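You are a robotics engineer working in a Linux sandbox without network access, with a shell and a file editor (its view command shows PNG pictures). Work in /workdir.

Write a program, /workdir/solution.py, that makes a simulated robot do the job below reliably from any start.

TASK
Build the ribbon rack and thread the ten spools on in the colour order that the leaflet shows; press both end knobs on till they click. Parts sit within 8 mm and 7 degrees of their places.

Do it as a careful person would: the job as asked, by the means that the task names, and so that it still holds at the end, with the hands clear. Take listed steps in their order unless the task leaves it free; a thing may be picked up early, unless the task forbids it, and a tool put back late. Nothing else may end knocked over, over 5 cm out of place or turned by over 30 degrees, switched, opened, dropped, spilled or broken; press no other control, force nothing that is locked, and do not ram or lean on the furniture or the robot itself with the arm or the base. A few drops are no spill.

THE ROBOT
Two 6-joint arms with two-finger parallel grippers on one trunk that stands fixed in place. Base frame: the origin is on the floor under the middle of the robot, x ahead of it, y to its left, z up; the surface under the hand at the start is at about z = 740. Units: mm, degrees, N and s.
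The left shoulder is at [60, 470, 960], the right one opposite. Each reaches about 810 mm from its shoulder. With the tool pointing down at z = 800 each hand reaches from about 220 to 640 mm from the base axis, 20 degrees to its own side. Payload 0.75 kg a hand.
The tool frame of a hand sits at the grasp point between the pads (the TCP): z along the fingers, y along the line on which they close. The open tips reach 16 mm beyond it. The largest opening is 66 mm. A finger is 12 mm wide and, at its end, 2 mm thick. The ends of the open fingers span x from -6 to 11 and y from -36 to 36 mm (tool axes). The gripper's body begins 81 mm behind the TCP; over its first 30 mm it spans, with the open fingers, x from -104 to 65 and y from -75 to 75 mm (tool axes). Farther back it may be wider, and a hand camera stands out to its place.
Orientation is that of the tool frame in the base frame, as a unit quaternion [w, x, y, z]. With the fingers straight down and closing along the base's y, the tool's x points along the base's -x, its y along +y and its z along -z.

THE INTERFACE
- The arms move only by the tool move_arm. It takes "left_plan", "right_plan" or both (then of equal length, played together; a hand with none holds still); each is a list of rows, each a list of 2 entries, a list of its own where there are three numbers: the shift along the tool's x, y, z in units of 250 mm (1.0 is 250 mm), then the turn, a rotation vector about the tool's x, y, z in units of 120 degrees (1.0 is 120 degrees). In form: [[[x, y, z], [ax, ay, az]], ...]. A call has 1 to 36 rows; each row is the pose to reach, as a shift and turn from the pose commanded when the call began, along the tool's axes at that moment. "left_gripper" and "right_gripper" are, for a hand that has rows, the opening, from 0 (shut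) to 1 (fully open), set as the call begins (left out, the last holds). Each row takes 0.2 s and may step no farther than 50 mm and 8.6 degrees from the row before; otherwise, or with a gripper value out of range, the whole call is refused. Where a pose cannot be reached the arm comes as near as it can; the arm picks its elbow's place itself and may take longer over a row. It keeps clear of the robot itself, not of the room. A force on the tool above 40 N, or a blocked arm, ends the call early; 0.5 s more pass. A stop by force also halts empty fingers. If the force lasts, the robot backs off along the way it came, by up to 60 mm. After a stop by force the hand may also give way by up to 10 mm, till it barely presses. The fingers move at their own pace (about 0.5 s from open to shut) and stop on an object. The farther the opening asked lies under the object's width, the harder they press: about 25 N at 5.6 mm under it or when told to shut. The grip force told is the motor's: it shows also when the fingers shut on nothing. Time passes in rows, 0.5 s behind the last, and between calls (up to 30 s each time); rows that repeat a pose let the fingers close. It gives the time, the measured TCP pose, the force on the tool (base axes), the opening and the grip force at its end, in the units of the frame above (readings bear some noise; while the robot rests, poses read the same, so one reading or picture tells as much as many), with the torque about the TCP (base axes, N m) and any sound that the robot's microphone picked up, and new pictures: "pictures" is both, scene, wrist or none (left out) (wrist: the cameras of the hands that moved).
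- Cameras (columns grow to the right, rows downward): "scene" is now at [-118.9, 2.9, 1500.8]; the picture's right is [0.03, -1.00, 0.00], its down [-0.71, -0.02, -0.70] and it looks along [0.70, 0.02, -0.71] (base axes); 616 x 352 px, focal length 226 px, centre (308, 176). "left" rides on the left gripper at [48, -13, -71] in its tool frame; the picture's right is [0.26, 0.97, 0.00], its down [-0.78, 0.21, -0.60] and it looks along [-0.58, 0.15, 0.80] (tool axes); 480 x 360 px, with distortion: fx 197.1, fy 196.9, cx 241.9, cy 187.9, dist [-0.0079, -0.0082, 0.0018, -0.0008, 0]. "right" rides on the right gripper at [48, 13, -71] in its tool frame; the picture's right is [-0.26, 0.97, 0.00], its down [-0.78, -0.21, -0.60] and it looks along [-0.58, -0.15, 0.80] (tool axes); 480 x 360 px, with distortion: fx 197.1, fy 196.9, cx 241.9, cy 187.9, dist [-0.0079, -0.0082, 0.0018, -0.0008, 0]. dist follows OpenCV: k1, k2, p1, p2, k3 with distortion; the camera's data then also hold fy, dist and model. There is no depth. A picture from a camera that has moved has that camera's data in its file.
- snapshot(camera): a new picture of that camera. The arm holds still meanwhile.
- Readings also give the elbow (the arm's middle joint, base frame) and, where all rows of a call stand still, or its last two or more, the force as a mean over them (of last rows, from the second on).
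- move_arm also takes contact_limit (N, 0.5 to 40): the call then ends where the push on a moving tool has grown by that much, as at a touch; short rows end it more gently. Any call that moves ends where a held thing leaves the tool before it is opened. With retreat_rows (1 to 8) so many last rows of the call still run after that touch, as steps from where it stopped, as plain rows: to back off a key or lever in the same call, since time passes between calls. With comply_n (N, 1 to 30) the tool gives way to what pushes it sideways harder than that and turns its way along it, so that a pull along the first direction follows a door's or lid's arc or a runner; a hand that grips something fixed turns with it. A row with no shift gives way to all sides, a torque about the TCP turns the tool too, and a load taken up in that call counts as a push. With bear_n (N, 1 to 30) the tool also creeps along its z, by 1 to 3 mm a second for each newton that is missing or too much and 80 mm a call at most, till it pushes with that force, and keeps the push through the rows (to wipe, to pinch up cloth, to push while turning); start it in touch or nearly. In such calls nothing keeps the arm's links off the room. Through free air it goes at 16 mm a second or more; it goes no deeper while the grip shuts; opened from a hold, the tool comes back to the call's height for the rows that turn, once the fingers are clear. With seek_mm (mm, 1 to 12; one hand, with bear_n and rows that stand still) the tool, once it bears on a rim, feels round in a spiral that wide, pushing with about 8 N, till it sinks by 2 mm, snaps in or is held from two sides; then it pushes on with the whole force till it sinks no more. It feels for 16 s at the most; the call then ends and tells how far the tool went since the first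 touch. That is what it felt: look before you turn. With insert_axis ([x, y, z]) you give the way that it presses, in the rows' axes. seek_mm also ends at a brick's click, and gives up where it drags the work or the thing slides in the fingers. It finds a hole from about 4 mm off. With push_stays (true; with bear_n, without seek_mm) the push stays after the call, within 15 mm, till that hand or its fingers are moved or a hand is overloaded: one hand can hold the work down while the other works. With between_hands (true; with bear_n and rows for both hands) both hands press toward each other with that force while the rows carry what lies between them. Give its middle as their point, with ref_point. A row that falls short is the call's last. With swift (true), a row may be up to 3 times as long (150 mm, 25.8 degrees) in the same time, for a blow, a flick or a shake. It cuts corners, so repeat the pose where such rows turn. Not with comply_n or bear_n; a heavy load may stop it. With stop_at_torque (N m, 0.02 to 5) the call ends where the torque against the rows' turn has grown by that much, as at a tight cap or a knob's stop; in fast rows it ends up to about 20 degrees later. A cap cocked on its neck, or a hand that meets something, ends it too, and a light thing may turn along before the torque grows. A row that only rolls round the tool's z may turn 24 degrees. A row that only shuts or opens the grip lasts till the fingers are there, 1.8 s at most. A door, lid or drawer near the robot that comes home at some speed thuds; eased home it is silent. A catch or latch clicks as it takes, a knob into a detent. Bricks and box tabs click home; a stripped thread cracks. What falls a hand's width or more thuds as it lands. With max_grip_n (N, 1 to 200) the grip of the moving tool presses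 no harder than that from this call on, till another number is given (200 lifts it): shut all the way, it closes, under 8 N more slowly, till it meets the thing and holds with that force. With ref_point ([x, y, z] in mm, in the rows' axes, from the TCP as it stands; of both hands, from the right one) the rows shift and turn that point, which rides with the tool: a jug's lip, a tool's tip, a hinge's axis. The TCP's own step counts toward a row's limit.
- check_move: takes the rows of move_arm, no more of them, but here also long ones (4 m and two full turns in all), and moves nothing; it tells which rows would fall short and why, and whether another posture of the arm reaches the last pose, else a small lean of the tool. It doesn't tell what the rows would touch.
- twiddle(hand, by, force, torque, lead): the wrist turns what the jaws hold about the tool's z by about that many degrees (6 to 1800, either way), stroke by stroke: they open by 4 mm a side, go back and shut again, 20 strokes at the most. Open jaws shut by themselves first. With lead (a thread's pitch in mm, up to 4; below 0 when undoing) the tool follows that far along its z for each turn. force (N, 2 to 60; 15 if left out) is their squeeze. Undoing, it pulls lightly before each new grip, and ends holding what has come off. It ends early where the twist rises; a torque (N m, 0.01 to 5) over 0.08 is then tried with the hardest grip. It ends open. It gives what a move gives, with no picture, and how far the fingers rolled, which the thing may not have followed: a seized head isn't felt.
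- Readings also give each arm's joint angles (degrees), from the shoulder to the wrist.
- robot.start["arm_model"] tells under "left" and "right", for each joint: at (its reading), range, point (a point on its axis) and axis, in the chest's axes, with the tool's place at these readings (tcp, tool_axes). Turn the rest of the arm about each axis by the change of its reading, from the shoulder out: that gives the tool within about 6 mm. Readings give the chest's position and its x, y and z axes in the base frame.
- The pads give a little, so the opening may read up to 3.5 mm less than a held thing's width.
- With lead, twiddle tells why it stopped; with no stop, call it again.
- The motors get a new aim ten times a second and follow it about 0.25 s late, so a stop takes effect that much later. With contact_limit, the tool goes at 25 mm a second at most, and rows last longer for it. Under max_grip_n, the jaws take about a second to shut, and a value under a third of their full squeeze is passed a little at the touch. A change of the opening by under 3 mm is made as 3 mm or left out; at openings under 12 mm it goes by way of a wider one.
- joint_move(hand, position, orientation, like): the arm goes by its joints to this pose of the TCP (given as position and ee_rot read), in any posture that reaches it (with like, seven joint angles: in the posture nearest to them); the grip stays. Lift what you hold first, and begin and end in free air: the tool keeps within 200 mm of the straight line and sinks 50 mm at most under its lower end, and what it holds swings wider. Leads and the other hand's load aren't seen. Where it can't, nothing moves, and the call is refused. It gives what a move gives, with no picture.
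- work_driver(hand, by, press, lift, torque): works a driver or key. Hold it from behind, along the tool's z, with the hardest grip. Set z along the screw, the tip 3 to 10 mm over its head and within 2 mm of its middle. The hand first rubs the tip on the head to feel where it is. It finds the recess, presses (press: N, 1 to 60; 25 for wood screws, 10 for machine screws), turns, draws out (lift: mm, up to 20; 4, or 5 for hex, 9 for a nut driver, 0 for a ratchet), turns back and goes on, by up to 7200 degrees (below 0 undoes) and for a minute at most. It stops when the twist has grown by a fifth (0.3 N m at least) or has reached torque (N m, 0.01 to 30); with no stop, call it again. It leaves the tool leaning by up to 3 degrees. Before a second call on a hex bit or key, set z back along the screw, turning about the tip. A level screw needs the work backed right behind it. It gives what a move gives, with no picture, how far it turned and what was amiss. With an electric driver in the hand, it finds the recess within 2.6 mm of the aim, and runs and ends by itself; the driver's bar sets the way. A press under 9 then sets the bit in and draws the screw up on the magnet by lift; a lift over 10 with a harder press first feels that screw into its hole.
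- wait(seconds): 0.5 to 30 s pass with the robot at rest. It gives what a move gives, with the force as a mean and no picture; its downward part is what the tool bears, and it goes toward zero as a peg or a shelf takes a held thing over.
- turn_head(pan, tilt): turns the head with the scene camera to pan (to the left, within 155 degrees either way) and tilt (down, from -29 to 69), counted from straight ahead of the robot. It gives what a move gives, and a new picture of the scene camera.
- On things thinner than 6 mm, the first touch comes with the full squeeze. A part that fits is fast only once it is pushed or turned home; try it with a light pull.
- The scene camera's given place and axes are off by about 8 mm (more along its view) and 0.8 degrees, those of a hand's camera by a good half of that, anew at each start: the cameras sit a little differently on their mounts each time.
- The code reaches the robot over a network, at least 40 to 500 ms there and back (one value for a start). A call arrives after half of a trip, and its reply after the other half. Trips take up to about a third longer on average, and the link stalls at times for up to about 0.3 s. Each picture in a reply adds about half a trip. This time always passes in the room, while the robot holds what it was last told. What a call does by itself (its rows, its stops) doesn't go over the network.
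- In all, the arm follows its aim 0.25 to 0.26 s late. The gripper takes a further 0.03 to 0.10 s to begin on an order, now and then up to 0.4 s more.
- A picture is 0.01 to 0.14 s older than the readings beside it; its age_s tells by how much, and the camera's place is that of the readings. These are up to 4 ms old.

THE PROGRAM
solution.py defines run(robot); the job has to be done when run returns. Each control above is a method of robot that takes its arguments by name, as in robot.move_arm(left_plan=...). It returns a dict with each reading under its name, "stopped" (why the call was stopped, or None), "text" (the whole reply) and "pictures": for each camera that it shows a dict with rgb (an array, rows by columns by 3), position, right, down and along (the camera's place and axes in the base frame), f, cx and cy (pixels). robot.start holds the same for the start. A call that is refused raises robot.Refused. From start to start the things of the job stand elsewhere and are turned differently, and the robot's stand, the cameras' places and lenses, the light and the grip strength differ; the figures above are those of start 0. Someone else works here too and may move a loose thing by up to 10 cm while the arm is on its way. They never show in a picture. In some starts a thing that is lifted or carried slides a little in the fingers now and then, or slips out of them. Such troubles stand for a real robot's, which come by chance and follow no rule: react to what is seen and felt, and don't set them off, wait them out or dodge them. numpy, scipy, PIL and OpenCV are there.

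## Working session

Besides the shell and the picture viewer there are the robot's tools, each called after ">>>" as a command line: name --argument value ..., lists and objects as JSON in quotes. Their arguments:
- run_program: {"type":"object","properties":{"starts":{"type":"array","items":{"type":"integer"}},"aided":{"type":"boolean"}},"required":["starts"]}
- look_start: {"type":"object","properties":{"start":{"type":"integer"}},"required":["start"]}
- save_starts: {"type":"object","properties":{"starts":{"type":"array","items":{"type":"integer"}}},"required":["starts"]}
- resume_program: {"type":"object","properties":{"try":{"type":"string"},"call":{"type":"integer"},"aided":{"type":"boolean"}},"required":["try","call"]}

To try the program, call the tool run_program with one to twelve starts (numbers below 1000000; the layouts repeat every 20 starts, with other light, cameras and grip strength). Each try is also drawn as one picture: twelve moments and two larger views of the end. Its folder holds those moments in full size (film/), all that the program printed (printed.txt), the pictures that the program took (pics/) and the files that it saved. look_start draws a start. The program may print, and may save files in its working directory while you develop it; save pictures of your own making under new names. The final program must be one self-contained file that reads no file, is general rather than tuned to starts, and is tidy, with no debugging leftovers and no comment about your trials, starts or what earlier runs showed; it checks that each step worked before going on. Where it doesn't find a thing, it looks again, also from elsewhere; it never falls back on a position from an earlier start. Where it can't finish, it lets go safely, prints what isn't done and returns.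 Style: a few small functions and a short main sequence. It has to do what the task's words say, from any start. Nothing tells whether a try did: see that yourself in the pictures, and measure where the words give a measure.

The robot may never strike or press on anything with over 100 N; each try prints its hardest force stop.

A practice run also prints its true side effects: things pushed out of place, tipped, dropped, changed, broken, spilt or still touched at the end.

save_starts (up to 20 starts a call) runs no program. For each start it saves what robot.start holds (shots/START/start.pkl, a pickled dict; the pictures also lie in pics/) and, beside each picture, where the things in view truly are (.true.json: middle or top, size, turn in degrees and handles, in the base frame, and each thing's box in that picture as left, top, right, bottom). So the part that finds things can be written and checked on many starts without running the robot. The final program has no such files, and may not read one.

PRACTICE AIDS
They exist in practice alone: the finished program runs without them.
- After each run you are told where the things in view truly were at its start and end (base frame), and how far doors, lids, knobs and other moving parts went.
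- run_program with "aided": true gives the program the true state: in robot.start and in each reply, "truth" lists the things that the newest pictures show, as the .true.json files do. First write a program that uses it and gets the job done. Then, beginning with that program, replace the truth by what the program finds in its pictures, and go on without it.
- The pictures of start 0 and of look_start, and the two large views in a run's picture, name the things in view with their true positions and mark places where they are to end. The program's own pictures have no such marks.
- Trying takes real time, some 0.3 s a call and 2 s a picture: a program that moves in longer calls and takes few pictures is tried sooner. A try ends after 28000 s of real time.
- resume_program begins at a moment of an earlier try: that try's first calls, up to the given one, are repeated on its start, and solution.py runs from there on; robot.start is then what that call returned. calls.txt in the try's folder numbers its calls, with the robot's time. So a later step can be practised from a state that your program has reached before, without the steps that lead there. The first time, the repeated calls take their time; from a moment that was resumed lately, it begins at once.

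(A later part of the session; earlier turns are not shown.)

```bash
cd /workdir && sed -n '940,1100p' runs/047_start2014/log.txt | cut -c1-200
```

```text
##### fit_knob far rod time 965.8
== push home far rod
   [507] r n31 miss [-0.1 -0.2  1.5] q [ -0. -15. 105.   0.  85.  -0.] F [7.2 0.2 3.3] open 22.0
   [508] l n32 miss [ 1.   0.5 -0.8] q [ -12.   53.   55.  -48.   68. -141.] F [-16.    4.1   1.6] open 65.9
[508] left camera 0.7s kit:426/0.73/0.89 far:35/0.71/0.57 pink:15/0.27/0.27! green:17/0.71/0.15!
  [508-508] confirm ('far rod', True, array([ 0.  , 21.94, -0.  , -0.  , -0.  ,  0.  ]))
  [505-508] push_home 0.9
== pick far knob
  choose 5.0s left tool z [-0.   -0.26 -0.96] x [ 0.    0.96 -0.26] at [-0.    3.11 11.59]
   [510] l n36 miss [ 1.8 -0.3 -1. ] q [-27.  22. 106. -16.  46.  78.] F [ 9.2 -3.8 -4.1] open 65.9
[510] left camera 0.6s kit:841/0.84/0.87 far:54/0.52/0.69 green:17/0.18/0.15!
  [510-510] confirm ('far knob', True, array([-150.36,  109.77,   11.8 ,   -0.42,    0.  ,   -0.05]))
   [511] l n4 miss [-1.   0.6 -0.4] q [-29.  28. 106. -18.  39.  80.] F [ 1.6 -1.4  2.3] open 40.1
[511] left camera 0.6s kit:627/0.74/0.88 far:46/0.67/0.59 green:15/0.27/0.11!
   [512] l n2 miss [-1.9  0.2 -1.4] q [-30.  31. 106. -20.  36.  81.] F [-7.6  4.4  3.7] open 40.1
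   [513] l n1 miss [-0.2 -0.8 -0.3] q [-29.  31. 106. -20.  37.  81.] F [-8.2  4.2  2.6] open 40.1
   [514] l n1 miss [0.1 0.5 0.3] q [-30.  32. 105. -20.  36.  81.] F [-6.7  4.3  3.2] open 40.1
  [510-515] shut_on ('left', 'far knob', 22.2, array([-0.  , -0.26, -0.97]))
   [516] l n5 miss [0.8 0.1 0. ] q [-29.  26. 104. -17.  43.  78.] F [-0.3  0.6 -5.1] open 22.2
[516] left camera 0.5s kit:476/0.74/0.89 far:34/0.74/0.46 green:19/0.16/0.15!
    held [-1.3  0.4 12.5] [ 55.52   0.17 -14.04] base [-0.  -0.4 -0. ] upr [-0.1  1.1]
== hand over far knob
   [517] l n10 miss [ 0.7  1.5 -0. ] q [-39.  30.  94. -56.  72. 117.] F [-6.6  7.1  1.8] open 22.2
[517] left camera 0.7s kit:255/0.88/0.81 far:35/0.66/0.36
    held [-1.2  0.4 12.7] [ 55.64   0.11 -13.75] base [-0.  -0.4 -0. ] upr [-0.1  1.1]
   [518] r n31 miss [-1.7 -0.3 -0.8] q [ 87.  27.  87. -59.  59.  -6.] F [ -0.6 -11.3  -0.2] open 65.7
[518] right camera 0.4s kit:414/0.89/0.83 far:25/0.96/0.61
    held [-1.2  0.3 12.5] [ 55.58   0.17 -13.98] base [-0.  -0.4 -0. ] upr [-0.1  1.1]
   [519] r n4 miss [-1.1 -1.2 -0.2] q [ 83.  32.  85. -62.  55.  -6.] F [-1.6 -9.6  2.1] open 39.7
[519] right camera 0.3s kit:368/0.87/0.87 far:13/1.00/-1.00?
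    held [-1.2  0.3 12.6] [ 55.58   0.23 -14.04] base [-0.  -0.3 -0. ] upr [-0.1  1.1]
   [520] r n2 miss [-0.6 -1.3 -1. ] q [ 81.  34.  84. -63.  53.  -5.] F [ -2.3 -11.    0.8] open 39.7
   [521] r n1 miss [ 0.6  0.2 -0.4] q [ 81.  35.  83. -63.  52.  -5.] F [ -1.9 -12.7   2. ] open 39.7
  [518-522] shut_on ('right', 'far knob', 22.4, array([ 0.77,  0.23, -0.6 ]))
   [524] l n5 miss [-1.   0.4  0.9] q [-32.  27.  90. -51.  81. 115.] F [-0.6  0.5 -4.9] open 38.4
   [525] l n25 miss [-2.4  0.9  1. ] q [  0. -15. 105.  -0.  85.   0.] F [7.3 0.  3.2] open 38.4
[526] right camera 0.7s kit:461/0.87/0.88 far:12/1.00/-1.00?
    held [-1.4  0.2 15. ] [-28.82   0.06  49.51] base [-0.1 -0.3 -0. ] upr [-0.1  1.1]
  [516-526] hand_over right
   [528] r n39 miss [6.9 0.2 4. ] q [  22.   59.   62.   87.   44. -142.] F [ 0.2 -0.2  2.3] open 22.4
[528] right camera 0.4s kit:216/0.96/0.85 tie:25/0.20/0.67! far:12/1.00/-1.00?
    held [-1.4  0.2 15.1] [-28.76   0.11  49.56] base [-0.1 -0.3 -0. ] upr [-0.1  1.2]
   [529] r n2 miss [-0.5  3.5 -0.3] q [  23.   60.   61.   87.   44. -141.] F [-11.9  -6.2   3.7] open 22.4
  advance to 13: at 9.5 [-0.6 -0.4] tilt [ 0.1 -0.5  0.5] F [-11.9  -6.2   3.7] 
[529] right camera 0.5s kit:215/0.94/0.85 far:12/1.00/-1.00?
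    held [-1.4  0.2 15.1] [-28.76   0.11  49.56] base [-0.1 -0.3 -0. ] upr [-0.1  1.2]
   [530] r n1 miss [3.  1.1 4.6] q [  24.   60.   60.   85.   43. -139.] F [-0.7 -0.5 -1.8] open 22.4
  advance to 8: at 6.8 [3.  4.5] tilt [-0.2 -0.4  0. ] F [-0.7 -0.5 -1.8] 
[530] right camera 0.5s kit:200/0.95/0.82 far:11/1.00/-1.00?
    held [-1.3  0.2 15.1] [-28.71   0.11  49.62] base [-0.1 -0.3 -0. ] upr [-0.1  1.2]
   [531] r n1 miss [ 0.2  0.6 -2.2] q [  24.   60.   60.   86.   44. -139.] F [-4.3 -2.3  3.8] open 22.4
  advance to 5: at 4.5 [ 0.1 -2.2] tilt [-0.1 -0.1  0.3] F [-4.3 -2.3  3.8] 
   [532] r n1 miss [-1.2 -0.9 -3.9] q [  24.   61.   60.   86.   43. -139.] F [-2.7 -1.9 -4.5] open 22.4
  advance to 2: at 2.6 [-1.3 -4. ] tilt [-0.3  0.4  0.1] F [-2.7 -1.9 -4.5] 
   [533] r n2 miss [ 2.9 -1.1  1.9] q [  24.   61.   58.   85.   43. -138.] F [-14.9  -8.    6. ] open 22.4
  advance to -2: at -1.0 [2.9 1.9] tilt [ 0.1  0.  -0.1] F [-14.9  -8.    6. ] 
   [534] r n2 miss [ 4.5 -4.4  0.8] q [  24.   61.   58.   85.   43. -137.] F [-15.8  -9.3   5.2] open 22.4
  advance to -6: at -1.1 [4.7 0.9] tilt [-0.1 -0.  -0.5] F [-15.8  -9.3   5.2] BLOCKED
== feel
   [535] r n2 miss [ 3.7 -5.3  0.2] q [  24.   61.   58.   85.   43. -137.] F [-14.1  -7.6   3.4] open 22.4
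  advance to -7: at -1.8 [3.8 1.5] tilt [-0.2 -0.3 -0.1] F [-14.1  -7.6   3.4] BLOCKED
   [536] r n2 miss [ 2.8 -5.3  1. ] q [  24.   61.   58.   85.   43. -137.] F [-9.9 -5.5  4.6] open 22.4
  advance to -7: at -1.8 [4.3 1.7] tilt [-0.1 -0.3 -0.1] F [-9.9 -5.5  4.6] BLOCKED
   [537] r n2 miss [ 2.9 -5.1 -0.8] q [  25.   61.   58.   85.   43. -137.] F [-13.7  -8.5   6.3] open 22.4
  advance to -7: at -2.0 [ 4.  -2.2] tilt [-0.4 -0.2 -0.2] F [-13.7  -8.5   6.3] BLOCKED
   [538] r n2 miss [ 4.  -4.7 -1.9] q [  25.   61.   58.   85.   42. -138.] F [-2.3 -2.5  0.2] open 22.4
  advance to -7: at -2.3 [ 2.9 -3.6] tilt [-0.4 -0.2 -0.2] F [-2.3 -2.5  0.2] BLOCKED
   [539] r n2 miss [ 4.4 -4.5 -6.1] q [  25.   61.   58.   86.   42. -138.] F [-2.7 -3.3 -0.1] open 22.4
  advance to -7: at -2.3 [ 2.3 -5.4] tilt [-0.2  0.3 -0.5] F [-2.7 -3.3 -0.1] BLOCKED
   [540] r n2 miss [ 0.9 -4.1 -8.7] q [  25.   61.   58.   85.   43. -137.] F [-8.1 -5.9  0.5] open 22.4
  advance to -7: at -2.6 [ 0.8 -6.1] tilt [-0.5  0.5 -0.2] F [-8.1 -5.9  0.5] BLOCKED
   [541] r n2 miss [ 1.5 -1.9  0.4] q [  25.   62.   57.   84.   43. -136.] F [-13.8  -8.1   3.6] open 22.4
  advance to -7: at -5.2 [4.4 1.5] tilt [ 0.   0.1 -0.2] F [-13.8  -8.1   3.6] 
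  [534-541] feel [ 2.79 -0.04  1.03]
   [542] r n1 miss [ 2.  -3.7  0.2] q [  25.   62.   57.   84.   43. -136.] F [-17.  -10.6   5.3] open 22.4
  advance to -9: at -5.3 [4.9 1.3] tilt [-0.   0.  -0.2] F [-17.  -10.6   5.3] 
[543] right camera 4.0s kit:200/0.94/0.79 tie:15/0.07/0.31! far:12/1.00/-1.00?
    held [-1.3  0.2 15. ] [-28.59   0.06  49.62] base [ 0.3  0.3 -0.1] upr [-0.1  0.5]
   [544] r n8 miss [ 0.5  0.7 -3.4] q [  22.   59.   63.   86.   45. -141.] F [15.6  6.2 -6.7] open 22.4
  advance to 25: at 24.4 [ 0.5 -3.5] tilt [-0.   0.1  0.1] F [15.6  6.2 -6.7] 
[544] right camera 0.5s kit:227/0.94/0.87 far:11/1.00/-1.00?
    held [-1.3  0.2 15. ] [-28.59   0.06  49.68] base [ 0.1  0.4 -0. ] upr [-0.1  0.5]
== witness
   [545] l n34 miss [-0.1 -0.3 -1.8] q [ -39.   51.   48.  -26.   36. -140.] F [-15.8  12.2  -0.4] open 65.9
[545] left camera 1.5s kit:367/0.39/0.78? base:28/0.29/0.63! upright:15/0.00/0.83! far:38/0.53/0.61
    held [-5.4  0.2 12. ] [-30.77   0.29  48.3 ] base [-0.4 -0.1  0.8] upr [-0.1  0.6]
   [546] l n34 miss [-0.3  0.8  0.6] q [  0. -15. 105.  -0.  85.   0.] F [ 8.2 -0.7  3.4] open 65.9
   [547] r n4 miss [-0.3 -0.1 -0. ] q [  24.   60.   60.   82.   42. -136.] F [-14.8  -7.    3.1] open 22.4
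  advance to 13: at 13.1 [-0.4 -0.1] tilt [-0.2 -0.2  0.2] F [-14.8  -7.    3.1] 
[547] right camera 0.6s kit:228/0.95/0.87 far:12/1.00/-1.00?
    held [-1.   0.5 13.2] [-33.41   1.2   46.53] base [-0.5  0.3  0.8] upr [-0.1  0.7]
   [548] r n2 miss [-2.  -0.2 -7.9] q [  25.   59.   61.   80.   38. -134.] F [-8.4 -4.6  0. ] open 22.4
  advance to 8: at 8.4 [-2.2 -8.1] tilt [-0.4  0.4  0.3] F [-8.4 -4.6  0. ] 
[548] right camera 1.0s kit:196/0.96/0.87 far:12/1.00/-1.00?
    held [-1.1  0.4 13.6] [-33.46   1.2   46.47] base [-0.6  0.4  0.8] upr [-0.1  0.8]
   [549] r n1 miss [ 0.4  0.7 -1.4] q [  26.   59.   60.   80.   38. -133.] F [-4.2 -2.4 -3.7] open 22.4
  advance to 5: at 4.4 [ 0.3 -1.5] tilt [-0.1  0.1  0.2] F [-4.2 -2.4 -3.7] 
   [550] r n1 miss [ 0.2 -0.5 -0.3] q [  26.   59.   60.   80.   38. -133.] F [ 9.1  4.3 -5.2] open 22.4
  advance to 2: at 2.0 [ 0.1 -0.2] tilt [ 0.1 -0.   0.1] F [ 9.1  4.3 -5.2] 
   [551] r n1 miss [-0.4 -2.4 -2.1] q [  26.   59.   60.   80.   37. -132.] F [-11.9  -6.8   2.9] open 22.4
  advance to -2: at 0.5 [-0.3 -2.3] tilt [-0.5 -0.1 -0.2] F [-11.9  -6.8   2.9] 
   [552] r n2 miss [ 0.7 -4.7 -0.4] q [  26.   59.   59.   79.   38. -132.] F [-16.2 -10.4   4.5] open 22.4
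  advance to -6: at -0.8 [ 0.5 -0.5] tilt [-0.4 -0.1  0.1] F [-16.2 -10.4   4.5] BLOCKED
== feel
   [553] r n2 miss [ 1.  -5.7 -1.6] q [  26.   59.   59.   78.   37. -130.] F [-15.2 -10.1   4.3] open 22.4
  advance to -7: at -0.9 [ 0.9 -0.4] tilt [-0.6  0.3 -0.2] F [-15.2 -10.1   4.3] BLOCKED
   [554] r n2 miss [ 0.8 -4.4 -0.7] q [  26.   59.   58.   79.   38. -131.] F [-18.  -12.3   5.3] open 22.4
  advance to -7: at -2.4 [ 2.1 -0.2] tilt [-0.4 -0.4  0.2] F [-18.  -12.3   5.3] BLOCKED
   [555] r n2 miss [ 1.3 -4.1  1.3] q [  26.   59.   58.   78.   38. -131.] F [-14.4  -8.6   6.6] open 22.4
  advance to -7: at -2.6 [ 2.3 -0.1] tilt [-0.3  0.1 -0.1] F [-14.4  -8.6   6.6] BLOCKED
   [556] r n2 miss [ 3.  -4.1  0.5] q [  26.   59.   59.   80.   37. -132.] F [-9.  -6.8  4.1] open 22.4
  advance to -7: at -2.6 [ 1.8 -1. ] tilt [ 0.2 -0.3 -0.1] F [-9.  -6.8  4.1] BLOCKED
   [557] r n2 miss [ 3.5 -4.8 -3.6] q [  26.   59.   59.   80.   37. -132.] F [-3.3 -2.4  1. ] open 22.4
  advance to -7: at -1.8 [ 1.2 -2.8] tilt [-0.3 -0.1 -0.3] F [-3.3 -2.4  1. ] BLOCKED
   [558] r n2 miss [ 1.4 -4.2 -3.8] q [  26.   59.   59.   78.   37. -130.] F [-14.9  -9.4   2.8] open 22.4
  advance to -7: at -2.3 [ 1.3 -1.2] tilt [-0.7  0.2 -0.3] F [-14.9  -9.4   2.8] BLOCKED
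   [559] r n2 miss [-0.7 -2.5  0.4] q [  26.   60.   58.   78.   38. -130.] F [-16.5  -9.    5. ] open 22.4
  advance to -7: at -4.3 [1.9 1.4] tilt [-0.3  0.1  0.4] F [-16.5  -9.    5. ] 
  [552-559] feel [2.79 0.02 1.03]
   [560] r n2 miss [-0.6 -4.7  0.4] q [  26.   60.   57.   77.   38. -129.] F [-15.9  -9.6   4.3] open 22.4
  advance to -9: at -4.3 [1.9 1.4] tilt [-0.4  0.3  0.4] F [-15.9  -9.6   4.3] BLOCKED
== feel
   [561] r n2 miss [ 2.5 -6.1 -1.5] q [  26.   60.   58.   78.   38. -130.] F [-9.7 -8.3  4. ] open 22.4
  advance to -10: at -4.1 [ 2.4 -0.1] tilt [-0.1  0.2 -0.2] F [-9.7 -8.3  4. ] BLOCKED
   [562] r n2 miss [ 1.1 -6.  -0.7] q [  26.   60.   58.   78.   37. -130.] F [-14.   -9.8   5.8] open 22.4
  advance to -10: at -4.2 [ 2.5 -0.1] tilt [-0.4 -0.  -0.1] F [-14.   -9.8   5.8] BLOCKED
   [563] r n2 miss [ 1.5 -5.9  1.5] q [  26.   60.   58.   78.   38. -130.] F [-6.4 -6.   4.4] open 22.4
  advance to -10: at -4.4 [2.4 0.1] tilt [-0.3 -0.   0. ] F [-6.4 -6.   4.4] BLOCKED
   [564] r n2 miss [ 3.8 -6.2 -0.4] q [  26.   60.   58.   79.   37. -131.] F [-4.  -5.2  2.1] open 22.4
  advance to -10: at -4.0 [ 2.7 -2. ] tilt [-0.2 -0.2 -0.6] F [-4.  -5.2  2.1] BLOCKED
   [565] r n2 miss [ 2.7 -5.8 -3.8] q [  27.   59.   59.   79.   37. -131.] F [ 1.1 -2.5 -1.4] open 22.4
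  advance to -10: at -4.2 [ 0.5 -3. ] tilt [-0.3  0.1 -0.6] F [ 1.1 -2.5 -1.4] BLOCKED
   [566] r n2 miss [ 0.2 -5.8 -5.4] q [  27.   59.   59.   79.   37. -131.] F [-0.1 -1.9  0.6] open 22.4
  advance to -10: at -4.2 [ 0.1 -2.8] tilt [-0.6  0.2 -0.4] F [-0.1 -1.9  0.6] BLOCKED
   [567] r n2 miss [-2.1 -1.1  0.3] q [  27.   60.   57.   78.   37. -129.] F [-15.5  -7.9   2.9] open 22.4
  advance to -10: at -9.2 [0.6 1.2] tilt [-0.4 -0.   0.2] F [-15.5  -7.9   2.9] 
  [560-567] feel [2.79 0.02 1.03]
[568] right camera 4.6s kit:191/0.82/0.79 far:11/1.00/-1.00?
    held [-1.2  0.4 14.1] [-33.64   1.15  46.41] base [-0.2  0.5  0.4] upr [-0.1  0.3]
   [569] r n2 miss [ 0.6 -1.1 -1.8] q [  27.   60.   57.   78.   36. -129.] F [ 4.2  2.  -1.8] open 22.4
  advance to -15: at -13.8 [ 0.6 -1.8] tilt [-0.1 -0.1 -0. ] F [ 4.2  2.  -1.8] 
   [570] r n2 miss [-2.5  1.4 -2.5] q [  27.   59.   59.   78.   37. -130.] F [15.9  9.7 -7.5] open 22.4
  advance to -9: at -10.4 [-2.7 -2.6] tilt [-0.1  0.3  0.3] F [15.9  9.7 -7.5] 
   [571] r n4 miss [ 1.6 -1.3  9.6] q [  27.   60.   59.   80.   37. -132.] F [-10.7  -6.3   7.8] open 22.4
   [572] r n2 miss [ 2.1 -1.6  0.6] q [  27.   59.   59.   78.   37. -131.] F [ 6.9  3.6 -7.1] open 22.4
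  [570-572] borne True
   [573] r n2 miss [ 0.  -3.4 -0.9] q [  27.   59.   58.   77.   36. -129.] F [-13.1  -8.4   3.5] open 22.4
  [572-573] feed 6: left 3.4
   [574] l n24 miss [ 1.  -0.2  0.7] q [-23.  40.  56. -21.  67. -78.] F [-14.    6.8  -2.8] open 65.9
[574] left camera 0.4s kit:422/0.77/0.87 far:0/0.00/-1.00?
    held [-1.2  0.4 14. ] [-33.64   1.15  46.36] base [ 0.2 -0.5  0.1] upr [-0.1  0.6]
   [575] l n24 miss [ 0.2 -1.4  0.8] q [ -0. -15. 105.   0.  85.  -0.] F [ 7.9 -0.8  2.7] open 65.9
[576] right camera 0.8s kit:178/0.83/0.77 far:13/1.00/-1.00?
    held [-1.3  0.4 14.2] [-33.75   1.15  46.3 ] base [ 0.1 -0.6  0.1] upr [-0.1  0.4]
  [573-576] threaded_depth (np.float64(9.0), [np.float64(7.3)], [np.float64(0.3)])
   [579] r n5 miss [ 1.5 -1.2 -1. ] q [  23.   47.   75.   82.   40. -139.] F [12.8  6.2 -6.3] open 38.6
[579] right camera 0.7s kit:268/0.83/0.82 far:31/0.90/0.70 black:26/0.27/0.71!
  [579-579] confirm ('far knob', True, array([  -0.06, -171.11,   -2.53,    2.16,    0.  ,    1.04]))
## checkpoint step579 call 579
##### press_knob far rod far knob time 1142.2
   [580] r n6 miss [-1.4 -2.9  2.2] q [  26.   51.   65.   64.   37. -115.] F [-13.   -7.2   2.9] open 65.9
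```

```bash
cd /workdir && sed -n '1095,1165p' runs/047_start2006/log.txt | cut -c1-200
```

```text
[584] left camera 0.5s kit:657/0.85/0.85 near:42/0.90/0.71
  [584-584] confirm ('near rod', True, array([ 0.  , 21.86,  0.  ,  0.  , -0.  ,  0.  ]))
  [583-584] push_home 0.9
== pick near knob
  choose 3.1s left tool z [-0.    0.26 -0.97] x [-0.01 -0.97 -0.26] at [-0.   -6.11 11.59]
   [585] l n18 miss [1.7 0.1 1.7] q [ -21.   12.  121.   21.   53. -121.] F [ 6.1 -2.  -2.3] open 66.0
[585] left camera 0.3s kit:324/0.94/0.91 near:35/0.74/0.70
  [585-585] confirm ('near knob', True, array([-150.3 ,  172.5 ,   11.93,    0.07,   -0.  ,   -0.2 ]))
   [586] l n4 miss [ 0.9 -1.6  4. ] q [ -20.   18.  124.   24.   45. -123.] F [ 1.5 -1.5  4. ] open 39.9
[586] left camera 0.3s kit:196/0.92/0.92 near:37/0.78/0.71
   [587] l n3 miss [-0.2 -0.4  0.7] q [ -19.   21.  125.   25.   41. -124.] F [-0.7 -1.5  3. ] open 39.9
   [588] l n1 miss [1.2 0.3 0.9] q [ -18.   22.  125.   25.   40. -124.] F [ 0.8 -1.   3.1] open 39.9
   [589] l n1 miss [ 0.2 -0.  -0.3] q [ -18.   22.  125.   25.   40. -124.] F [0.6 0.5 2. ] open 39.9
  [585-590] shut_on ('left', 'near knob', 22.4, array([-0.  ,  0.26, -0.96]))
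   [591] l n5 miss [-2.2  0.5 -0.4] q [ -19.   15.  125.   23.   48. -120.] F [ 1.2  0.6 -4.9] open 22.4
[591] left camera 0.3s kit:224/0.90/0.92 near:19/1.00/0.52
    held [-3.   0.1 12.3] [-55.29   0.4   15.01] base [-0.8 -0.3  0.2] upr [0.  1.3]
   [592] l n30 miss [ 3.7 -2.2 -0.5] q [ -52.   64.   32.   26.   89. -142.] F [ 1.3 -1.7  2.4] open 22.4
[592] left camera 0.8s kit:218/0.91/0.91 near:19/0.95/0.53 orange:18/0.28/0.12! yellow:16/0.50/0.22! green:31/0.42/0.22!
    held [-3.   0.1 12.3] [-55.29   0.4   15.01] base [-0.8 -0.2  0.1] upr [0.  1.3]
   [593] l n3 miss [ 3.5  2.  -3.1] q [ -51.   61.   37.   25.   87. -143.] F [ 13.6 -17.5  -2.1] open 22.4
  advance to 13: at 10.9 [ 3.5 -3. ] tilt [0.9 0.  0.2] F [ 13.6 -17.5  -2.1] 
[593] left camera 0.8s kit:195/0.88/0.91 near:19/0.84/0.52 orange:19/0.37/0.21! green:36/0.44/0.17!
    held [-3.   0.1 12.4] [-55.29   0.4   15.07] base [-0.9 -0.3  0.1] upr [0.  1.3]
   [594] l n1 miss [ 1.8  0.1 -1.9] q [ -51.   59.   41.   25.   85. -143.] F [ 12.6 -15.5  -2.9] open 22.4
  advance to 8: at 7.8 [ 1.9 -1.7] tilt [ 0.6 -0.2 -0. ] F [ 12.6 -15.5  -2.9] 
[594] left camera 0.9s kit:203/0.86/0.91 near:19/1.00/0.52 orange:21/0.48/0.17! green:32/0.50/0.21!
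    held [-3.1  0.1 12.4] [-55.29   0.46  15.13] base [-0.8 -0.3  0.1] upr [0.  1.3]
   [595] l n1 miss [ 2.   0.3 -1.4] q [ -51.   58.   43.   25.   84. -143.] F [ 11.  -13.8  -3.1] open 22.4
  advance to 5: at 4.6 [ 2.  -1.3] tilt [ 0.6 -0.3  0. ] F [ 11.  -13.8  -3.1] 
   [596] l n1 miss [2.5 0.9 0.3] q [ -51.   57.   44.   25.   84. -143.] F [ 11.5 -15.6  -2.9] open 22.4
  advance to 2: at 0.5 [2.5 0.4] tilt [ 0.5 -0.2  0.1] F [ 11.5 -15.6  -2.9] 
   [597] l n1 miss [ 1.3 -1.1  1.3] q [ -51.   56.   47.   25.   82. -144.] F [ 12.1 -15.7  -2.3] open 22.4
  advance to -2: at -0.9 [1.3 1.3] tilt [-0.2 -0.4  0.2] F [ 12.1 -15.7  -2.3] 
   [598] l n2 miss [ 0.3 -3.8  1.9] q [ -51.   55.   48.   25.   81. -144.] F [ 12.3 -16.1  -3.8] open 22.4
  advance to -6: at -1.7 [0.4 1.9] tilt [-0.5 -0.5 -0. ] F [ 12.3 -16.1  -3.8] 
   [599] l n2 miss [-1.6 -6.   3.2] q [ -51.   54.   50.   25.   80. -144.] F [ 11.4 -16.6  -3.3] open 22.4
  advance to -9: at -3.0 [-1.4  3.2] tilt [-0.8 -0.5 -0.4] F [ 11.4 -16.6  -3.3] BLOCKED
== feel
   [600] l n2 miss [-0.5 -1.2  1.3] q [ -50.   54.   51.   25.   80. -144.] F [ 10.6 -15.   -2.5] open 22.4
  advance to -9: at -7.7 [-0.5  2.4] tilt [-0.5 -0.   0.1] F [ 10.6 -15.   -2.5] 
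  [599-600] feel [ 0.   -0.04  1.22]
[601] left camera 6.2s kit:241/0.78/0.90 near:17/0.88/0.54 orange:23/0.30/0.08! yellow:18/0.39/0.25! green:34/0.29/0.14! teal:24/0.12/0.28!
    held [-3.1  0.1 12.5] [-55.24   0.4   15.18] base [-1.5  0.6  0.3] upr [0.  0.3]
   [602] l n3 miss [-0.2 -1.6  0.9] q [ -49.   51.   54.   24.   78. -144.] F [ 10.5 -14.5  -3.5] open 22.4
  advance to -15: at -13.3 [-0.2  0.9] tilt [-0.3  0.  -0.2] F [ 10.5 -14.5  -3.5] 
   [603] l n2 miss [ 2.   0.9 -3.7] q [ -50.   54.   51.   25.   80. -144.] F [-10.   11.4   1.7] open 22.4
  advance to -9: at -9.9 [ 1.9 -3.6] tilt [0.4 0.2 0.2] F [-10.   11.4   1.7] 
   [604] l n4 miss [-1.5  1.1 -9.4] q [ -50.   56.   51.   25.   79. -144.] F [-0.1  0.5  3.1] open 22.4
   [605] l n7 miss [ 1.7 -2.9  6.8] q [ -50.   54.   50.   25.   81. -144.] F [ 4.4 -3.4 -3.8] open 22.4
  [603-605] borne False
   [606] l n6 miss [ 2.3  0.7 -3.3] q [ -51.   60.   39.   24.   86. -143.] F [-10.9  14.1   1.2] open 22.4
  advance to 20: at 19.2 [ 2.3 -3.2] tilt [0.6 0.2 0.2] F [-10.9  14.1   1.2] 
[606] left camera 1.4s kit:220/0.92/0.91 far:29/0.28/0.62! near:19/1.00/0.54 orange:15/0.67/0.12! green:24/0.58/0.22!
    held [-3.2  0.1 12.6] [-55.24   0.46  15.24] base [-1.5  0.5  0.4] upr [0.  0.4]
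!! [606] FAILURE in fit_knob: the near knob missed the rod @ ['fit_knob', 'thread', 'withdraw']
== recover False
   [608] l n7 miss [ 0.8 -0.4 -3.2] q [ -51.   60.   25.   25.   99. -138.] F [-10.8  13.6  -1.1] open 22.4
== look over
   [610] l n16 miss [-0.7 -0.   2.1] q [ -23.   30.   61.  -15.   78. -119.] F [13.9 -6.   2.9] open 22.4
[610] left camera 0.9s kit:748/0.96/0.83 near:17/0.82/0.65
    held [-3.   0.1 12.5] [-55.18   0.46  15.36] base [-0.8 -0.4  0.3] upr [0.  0.7]
   [611] l n11 miss [-1.   2.6  0. ] q [ -46.   18.   85.   20.   61. -108.] F [ 8.8 -8.5  0.2] open 22.4
[611] left camera 0.7s kit:507/0.84/0.88 near:16/1.00/0.56
    held [-3.3  0.1 12.6] [-55.24   0.46  15.3 ] base [-0.8 -0.4  0.2] upr [0.  0.8]
## checkpoint step611 call 611
##### fit_knob near rod time 1209.1
== push home near rod
== hand over near knob
   [612] l n32 miss [ 2.2  0.7 -3.6] q [-35.  39.  71. -62.  63.  84.] F [-9.8  4.8  1.1] open 22.4
[612] left camera 0.3s kit:155/0.94/0.80 near:0/0.00/-1.00? near:19/1.00/0.14!
```

```bash
cd /workdir && awk '/^##### fit_knob/{p=1} p' runs/037_start1009/log.txt | grep -A22 'advance to 13' | cut -c1-200 | sed -n '25,70p'; echo ======; awk '/^##### fit_knob/{p=1} p' runs/037_start1017/log.txt | grep -B3 -A22 'advance to 13' | cut -c1-200 | sed -n '25,60p'
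```

```text
  advance to 13: at 11.5 [3.1 2.1] tilt [ 0.3 -0.3  0.4] F [ 13.  -16.5  -3.1] 
[555] left camera 0.4s kit:258/0.90/0.90 near:20/1.00/0.47
    held [-3.6  0.1 10.6] [-55.52  -0.11 -14.1 ] base [ 0.3 -0.7 -0.2] upr [0.1 1.3]
   [556] l n1 miss [ 0.2 -0.9  2. ] q [ -49.   59.   44.   18.   51. -145.] F [ 13.4 -16.8  -3.3] open 22.5
  advance to 8: at 8.8 [0.2 2. ] tilt [ 0.1 -0.2 -0.1] F [ 13.4 -16.8  -3.3] 
[556] left camera 0.4s kit:244/0.88/0.90 near:19/0.89/0.48
    held [-3.6  0.1 10.8] [-55.58  -0.17 -13.92] base [ 0.3 -0.6 -0.2] upr [0.1 1.3]
   [557] l n1 miss [ 0.7 -0.1  0.9] q [ -49.   58.   45.   18.   51. -145.] F [ 13.  -16.   -2.8] open 22.5
  advance to 5: at 5.1 [0.7 0.8] tilt [-0.   0.1  0.2] F [ 13.  -16.   -2.8] 
   [558] l n1 miss [2.3 1.8 1.6] q [ -49.   57.   47.   19.   51. -146.] F [ 12.7 -17.   -4.1] open 22.5
  advance to 2: at -0.4 [2.3 1.6] tilt [ 0.5 -0.4  0.4] F [ 12.7 -17.   -4.1] 
   [559] l n1 miss [-0.3 -0.4  1.6] q [ -49.   56.   49.   19.   49. -146.] F [ 12.7 -16.3  -4.4] open 22.5
  advance to -2: at -1.7 [-0.3  1.7] tilt [ 0.3 -0.4  0.2] F [ 12.7 -16.3  -4.4] 
   [560] l n1 miss [-2.  -3.1  3. ] q [ -49.   56.   50.   19.   48. -146.] F [ 12.4 -16.8  -3.8] open 22.5
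  advance to -6: at -2.5 [-1.9  3.2] tilt [ 0.  -0.4 -0.1] F [ 12.4 -16.8  -3.8] 
   [561] l n2 miss [-0.7  0.7 -0.9] q [ -48.   55.   52.   19.   48. -146.] F [ 12.1 -14.3  -3.3] open 22.5
  advance to -9: at -9.7 [-0.7 -0.8] tilt [ 0.5 -0.2  0.1] F [ 12.1 -14.3  -3.3] 
[562] left camera 0.4s kit:138/0.86/0.92 near:20/1.00/0.51
    held [-3.7  0.1 10.8] [-55.7   -0.11 -13.41] base [ 0.  -0.2 -0.3] upr [0.1 1.3]
   [563] l n2 miss [-1.2  0.1 -0.8] q [ -48.   54.   55.   20.   46. -146.] F [ 12.6 -15.2  -4.1] open 22.5
  advance to -15: at -15.0 [-1.1 -0.8] tilt [ 0.1 -0.4 -0.1] F [ 12.6 -15.2  -4.1] 
   [564] l n2 miss [ 2.5  3.7 -0.6] q [ -48.   55.   52.   20.   48. -146.] F [-9.6 12.6  2.1] open 22.5
  advance to -9: at -12.8 [ 2.4 -0.7] tilt [ 0.5 -0.2  0.4] F [-9.6 12.6  2.1] 
======
   [508] r n1 miss [-0.9  0.8 -0.8] q [  26.   63.   54.   80.   45. -140.] F [14.7  6.1 -6.9] open 22.4
  advance to -9: at -9.7 [-0.8 -0.8] tilt [ 0.   0.1 -0.2] F [14.7  6.1 -6.9] 
--
[634] left camera 1.1s kit:143/0.78/0.84 base:31/0.29/0.64! tie:37/0.27/0.52! near:15/0.27/0.60! near:36/0.47/0.49
    held [ 3.5 -0.1 11.8] [ 55.47   0.11 -14.27] base [ 0.5 -1.2 -0.6] upr [0.1 1.1]
   [635] l n3 miss [ 2.2  1.3 -0.4] q [-56.  64.  39.  39.  45.  19.] F [ 12.6 -21.   -5.7] open 22.5
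  advance to 13: at 11.5 [ 2.1 -0.2] tilt [ 0.5 -0.6  0.9] F [ 12.6 -21.   -5.7] 
[635] left camera 1.2s kit:157/0.83/0.89 near:33/0.52/0.48
    held [ 3.3 -0.1 11.9] [ 55.52   0.06 -14.15] base [ 0.5 -1.  -0.5] upr [0.1 1.2]
   [636] l n2 miss [2.4 1.4 0.6] q [-55.  63.  43.  40.  43.  18.] F [ 13.1 -18.5  -5.6] open 22.5
  advance to 8: at 6.3 [2.4 0.8] tilt [ 0.6 -0.7  0.6] F [ 13.1 -18.5  -5.6] 
[636] left camera 0.3s kit:152/0.76/0.88 near:24/0.79/0.51
    held [ 3.4 -0.1 12. ] [ 55.58   0.23 -13.81] base [ 0.5 -1.  -0.5] upr [0.1 1.2]
   [637] l n1 miss [2.1 1.4 0.9] q [-55.  62.  45.  41.  42.  17.] F [  7.9 -11.9  -5.3] open 22.5
  advance to 5: at 3.4 [2.2 1.2] tilt [ 0.9 -0.9  0. ] F [  7.9 -11.9  -5.3] 
   [638] l n1 miss [1.8 0.3 1.6] q [-55.  61.  46.  41.  42.  17.] F [  9.  -15.2  -5.5] open 22.5
  advance to 2: at 1.0 [1.9 1.8] tilt [ 0.6 -0.7  0.1] F [  9.  -15.2  -5.5] 
   [639] l n1 miss [-0.2 -2.2  2.7] q [-55.  60.  48.  41.  41.  16.] F [ 11.4 -19.1  -5.2] open 22.5
  advance to -2: at 0.1 [-0.1  2.9] tilt [ 0.1 -0.6 -0.1] F [ 11.4 -19.1  -5.2] 
   [640] l n2 miss [-1.6 -4.4  4.5] q [-55.  59.  50.  42.  40.  15.] F [ 12.3 -19.2  -4.9] open 22.5
  advance to -6: at -1.1 [-1.4  4.7] tilt [-0.2 -0.8 -0.4] F [ 12.3 -19.2  -4.9] BLOCKED
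== feel
   [641] l n2 miss [-0.1 -4.4  5.1] q [-55.  59.  49.  42.  40.  16.] F [ 10.3 -17.1  -5.2] open 22.5
  advance to -7: at -2.8 [0.1 6.5] tilt [-0.  -0.7 -0.1] F [ 10.3 -17.1  -5.2] BLOCKED
   [642] l n2 miss [-3.  -3.9  2.5] q [-55.  59.  50.  42.  40.  16.] F [ 1.3 -3.9 -3. ] open 22.5
  advance to -7: at -3.3 [-1.3  3.2] tilt [ 0.2 -0.4 -0.3] F [ 1.3 -3.9 -3. ] 
   [643] l n1 miss [-2.9 -3.1 -4.2] q [-55.  60.  50.  42.  40.  15.] F [-2.6  1.5  3.4] open 22.5
  advance to -7: at -3.9 [-1.7 -5.4] tilt [ 0.8 -0.3 -0.5] F [-2.6  1.5  3.4] 
   [644] l n1 miss [-0.4 -2.8 -0.7] q [-55.  59.  50.  42.  40.  15.] F [ 11.  -17.4  -5.4] open 22.5
--
[712] right camera 0.5s kit:423/0.72/0.82 near:0/0.00/-1.00? near:21/0.76/0.56
    held [-0.9  0.3 16.4] [-37.47   0.69  43.32] base [ 0.3 -0.8 -0.4] upr [0.  1.1]
   [713] r n1 miss [-0.7  0.9  1.1] q [  28.   51.   69.   59.   52. -102.] F [-9.7 -4.8  3.7] open 22.4
  advance to 13: at 12.0 [-0.8  1.1] tilt [ 0.3 -0.2  0.2] F [-9.7 -4.8  3.7] 
[713] right camera 1.1s kit:428/0.65/0.81 near:0/0.00/-1.00? near:17/0.71/0.57
    held [-0.9  0.3 16.5] [-37.3    0.69  43.49] base [ 0.3 -0.8 -0.4] upr [0.  1.2]
```

```bash
cd /workdir && for r in runs/037* runs/047*; do echo "== $r"; awk '/^##### fit_knob/{p=1} p' $r/log.txt | grep 'threaded_depth\|borne\|^#####\|^!!\|confirm (.*knob' | sed 's/np.float64//g' | cut -c1-150 | grep -v 'confirm.*array(\[-1[45]' | head -30; done
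```

```text
== runs/037_start1005
##### fit_knob far rod time 935.2
  [489-491] borne True
  [492-493] threaded_depth ((9.4), [(4.9)], [(7.0)])
  [496-496] confirm ('far knob', True, array([   0.17, -170.24,   -1.15,    0.38,    0.  ,   -0.1 ]))
  [498-498] confirm ('far knob', True, array([  -0.14, -170.24,   -0.46,    0.39,   -0.  ,   -0.07]))
!! [520] FAILURE in fit_knob: the far knob did not click @ ['fit_knob', 'press_knob']
##### fit_knob far rod time 1080.3
  [525-526] confirm ('far knob', True, array([   0.77, -167.26,   -0.81,    0.81,   -0.  ,    0.62]))
  [529-529] confirm ('far knob', True, array([   0.83, -167.26,   -0.82,    0.75,   -0.  ,    0.49]))
##### fit_knob near rod time 1181.7
  [586-588] borne True
  [589-590] threaded_depth ((9.6), [(4.9)], [(7.0)])
  [593-593] confirm ('near knob', True, array([  -0.68, -169.76,   -1.38,    0.06,   -0.  ,   -0.12]))
  [595-595] confirm ('near knob', True, array([  -0.58, -169.76,   -1.28,    0.14,   -0.  ,   -0.17]))
##### finish time 1319.3
== runs/037_start1009
##### fit_knob far rod time 875.2
  [505-507] borne True
  [508-511] threaded_depth ((10.5), [(3.2)], [(0.3)])
  [514-514] confirm ('far knob', True, array([  -0.32, -170.15,   -2.58,    1.99,    0.  ,   -2.62]))
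  [515-515] confirm ('far knob', True, array([  -0.72, -170.9 ,   -1.98,    2.18,   -0.02,   -2.  ]))
##### fit_knob near rod time 1049.5
  [564-566] borne True
  [567-568] threaded_depth ((11.1), [(4.7)], [(7.0)])
  [571-571] confirm ('near knob', True, array([  -0.42, -168.25,   -1.32,   -0.68,    0.  ,   -0.79]))
  [573-573] confirm ('near knob', True, array([  -0.52, -168.25,   -1.23,   -0.54,    0.  ,   -0.38]))
##### finish time 1174.2
== runs/037_start1015
##### fit_knob far rod time 857.8
  [467-469] borne True
  [470-471] threaded_depth ((10.7), [(4.8)], [(7.0)])
  [474-474] confirm ('far knob', True, array([  -1.1 , -168.76,   -1.55,    2.58,    0.  ,    0.95]))
  [476-476] confirm ('far knob', True, array([  -0.65, -168.75,   -1.94,    1.7 ,    0.01,    0.22]))
##### fit_knob near rod time 994.3
  [533-535] borne True
  [536-537] threaded_depth ((10.1), [(4.8)], [(7.0)])
  [540-540] confirm ('near knob', True, array([   0.3 , -169.54,   -1.09,    1.57,   -0.  ,    0.13]))
  [542-542] confirm ('near knob', True, array([   0.32, -169.54,   -1.15,    1.62,   -0.  ,    0.25]))
##### finish time 1128.2
== runs/037_start1017
##### fit_knob far rod time 818.5
  [508-510] borne True
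  [511-514] threaded_depth ((13.2), [(1.5)], [(0.2)])
  [517-517] confirm ('far knob', True, array([   1.04, -166.97,   -2.29,   -0.71,    0.  ,   -1.26]))
  [519-519] confirm ('far knob', True, array([   1.08, -166.03,   -1.97,   -0.59,    0.  ,   -0.6 ]))
!! [546] FAILURE in fit_knob: the far knob did not click @ ['fit_knob', 'press_knob']
##### fit_knob far rod time 1019.0
  [551-552] confirm ('far knob', True, array([   0.29, -167.48,   -1.35,   -0.16,    0.01,   -0.02]))
  [555-555] confirm ('far knob', True, array([   0.23, -167.61,   -1.29,   -0.67,    0.01,   -0.42]))
!! [582] FAILURE in fit_knob: the far knob did not click @ ['fit_knob', 'press_knob']
##### fit_knob far rod time 1084.8
  [584-585] confirm ('far knob', True, array([  -0.04, -167.27,   -1.77,   -1.71,    0.01,   -0.58]))
  [588-588] confirm ('far knob', True, array([  -0.19, -167.53,   -1.17,   -1.57,    0.01,   -0.49]))
##### fit_knob near rod time 1155.2
  [649-651] borne False
!! [652] FAILURE in fit_knob: the near knob missed the rod @ ['fit_knob', 'thread', 'withdraw']
##### fit_knob near rod time 1248.8
  [722-724] borne True
  [724-727] threaded_depth ((11.0), [(2.6)], [(0.3)])
  [730-730] confirm ('near knob', True, array([  -0.47, -168.64,   -1.22,    0.22,    0.  ,   -0.45]))
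  [731-731] confirm ('near knob', True, array([  -0.38, -168.83,   -1.08,    1.09,   -0.  ,   -0.56]))
##### finish time 1504.5
== runs/047_start2005
##### fit_knob far rod time 1175.0
  [595-597] borne True
  [598-599] threaded_depth ((8.6), [(5.6)], [(7.0)])
  [602-602] confirm ('far knob', True, array([  -0.08, -170.73,   -1.45,    1.08,    0.  ,    0.66]))
##### press_knob far rod far knob time 1259.5
  [604-604] confirm ('far knob', True, array([   0.34, -170.69,   -1.19,    1.53,    0.  ,    0.48]))
##### fit_knob near rod time 1342.3
  [670-672] borne True
  [673-674] threaded_depth ((9.0), [(4.7)], [(7.0)])
  [677-677] confirm ('near knob', True, array([  -0.04, -169.86,   -1.82,    0.77,    0.  ,   -0.3 ]))
##### press_knob near rod near knob time 1437.3
  [679-679] confirm ('near knob', True, array([  -0.06, -169.86,   -2.02,    1.76,   -0.  ,   -0.33]))
##### finish time 1520.8
== runs/047_start2006
##### fit_knob far rod time 879.1
  [495-497] borne True
  [497-498] threaded_depth ((9.8), [(5.1)], [(7.0)])
  [501-501] confirm ('far knob', True, array([   0.08, -169.61,   -1.26,    0.13,   -0.  ,   -0.48]))
##### press_knob far rod far knob time 954.0
  [503-503] confirm ('far knob', True, array([  -0.59, -169.59,   -0.54,    0.62,   -0.  ,    0.1 ]))
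!! [528] FAILURE in fit_knob: the far knob did not click @ ['fit_knob']
##### fit_knob far rod time 1035.3
  [533-534] confirm ('far knob', True, array([   0.75, -170.47,   -1.64,   -0.37,   -0.  ,   -0.41]))
##### press_knob far rod far knob time 1037.1
  [537-537] confirm ('far knob', True, array([   0.72, -170.47,   -1.64,   -0.55,   -0.  ,   -0.68]))
##### fit_knob near rod time 1140.3
  [603-605] borne False
!! [606] FAILURE in fit_knob: the near knob missed the rod @ ['fit_knob', 'thread', 'withdraw']
##### fit_knob near rod time 1209.1
  [670-672] borne True
  [673-674] threaded_depth ((10.2), [(4.4)], [(7.0)])
!! [680] FAILURE in confirm: the near knob is not where it should be @ ['confirm']
##### fit_knob near rod time 1422.8
  [706-706] confirm ('near knob', True, array([ -44.23, -185.19,   10.16,  -75.73,  -50.3 ,   56.87]))
  [727-729] borne False
!! [730] FAILURE in fit_knob: the near knob missed the rod @ ['fit_knob', 'thread', 'withdraw']
##### fit_knob near rod time 1539.4
  [760-762] borne False
!! [763] FAILURE in fit_knob: the near knob missed the rod @ ['fit_knob', 'thread', 'withdraw']
##### fit_knob near rod time 1618.4
  [791-791] confirm ('near knob', True, array([-181.11, -139.66,   13.27,  -92.77,  -17.41,    8.56]))
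  [816-818] borne False
!! [819] FAILURE in fit_knob: the near knob missed the rod @ ['fit_knob', 'thread', 'withdraw']
##### fit_knob near rod time 1745.0
== runs/047_start2009
##### fit_knob far rod time 1117.4
!! [551] FAILURE in shut_on: the fingers missed the far knob @ ['shut_on']
##### fit_knob far rod time 1198.0
  [590-592] borne True
  [593-596] threaded_depth ((13.4), [(1.6)], [(0.3)])
  [599-599] confirm ('far knob', True, array([   0.64, -166.95,   -0.71,   -0.27,    0.  ,   -0.22]))
##### press_knob far rod far knob time 1345.2
  [600-600] confirm ('far knob', True, array([   0.25, -167.24,   -0.52,   -0.15,    0.  ,    0.03]))
##### fit_knob near rod time 1434.0
  [669-671] borne True
  [673-674] threaded_depth ((10.1), [(4.9)], [(7.0)])
  [677-677] confirm ('near knob', True, array([   0.25, -168.81,   -0.92,   -1.66,    0.  ,   -0.43]))
##### press_knob near rod near knob time 1514.6
  [679-679] confirm ('near knob', True, array([   0.24, -168.81,   -0.77,   -0.93,    0.  ,   -0.08]))
##### finish time 1599.8
== runs/047_start2014
##### fit_knob far rod time 965.8
  [570-572] borne True
  [573-576] threaded_depth ((9.0), [(7.3)], [(0.3)])
  [579-579] confirm ('far knob', True, array([  -0.06, -171.11,   -2.53,    2.16,    0.  ,    1.04]))
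##### press_knob far rod far knob time 1142.2
  [580-580] confirm ('far knob', True, array([   0.01, -171.06,   -2.5 ,    2.84,   -0.  ,    1.46]))
##### fit_knob near rod time 1225.4
  [647-649] borne True
  [650-651] threaded_depth ((10.5), [(4.2)], [(7.0)])
  [654-654] confirm ('near knob', True, array([  -0.11, -168.75,   -1.5 ,    0.39,    0.  ,   -0.46]))
##### press_knob near rod near knob time 1306.6
  [656-656] confirm ('near knob', True, array([  -0.03, -168.76,   -1.49,   -0.02,    0.  ,   -0.56]))
##### finish time 1389.0
```

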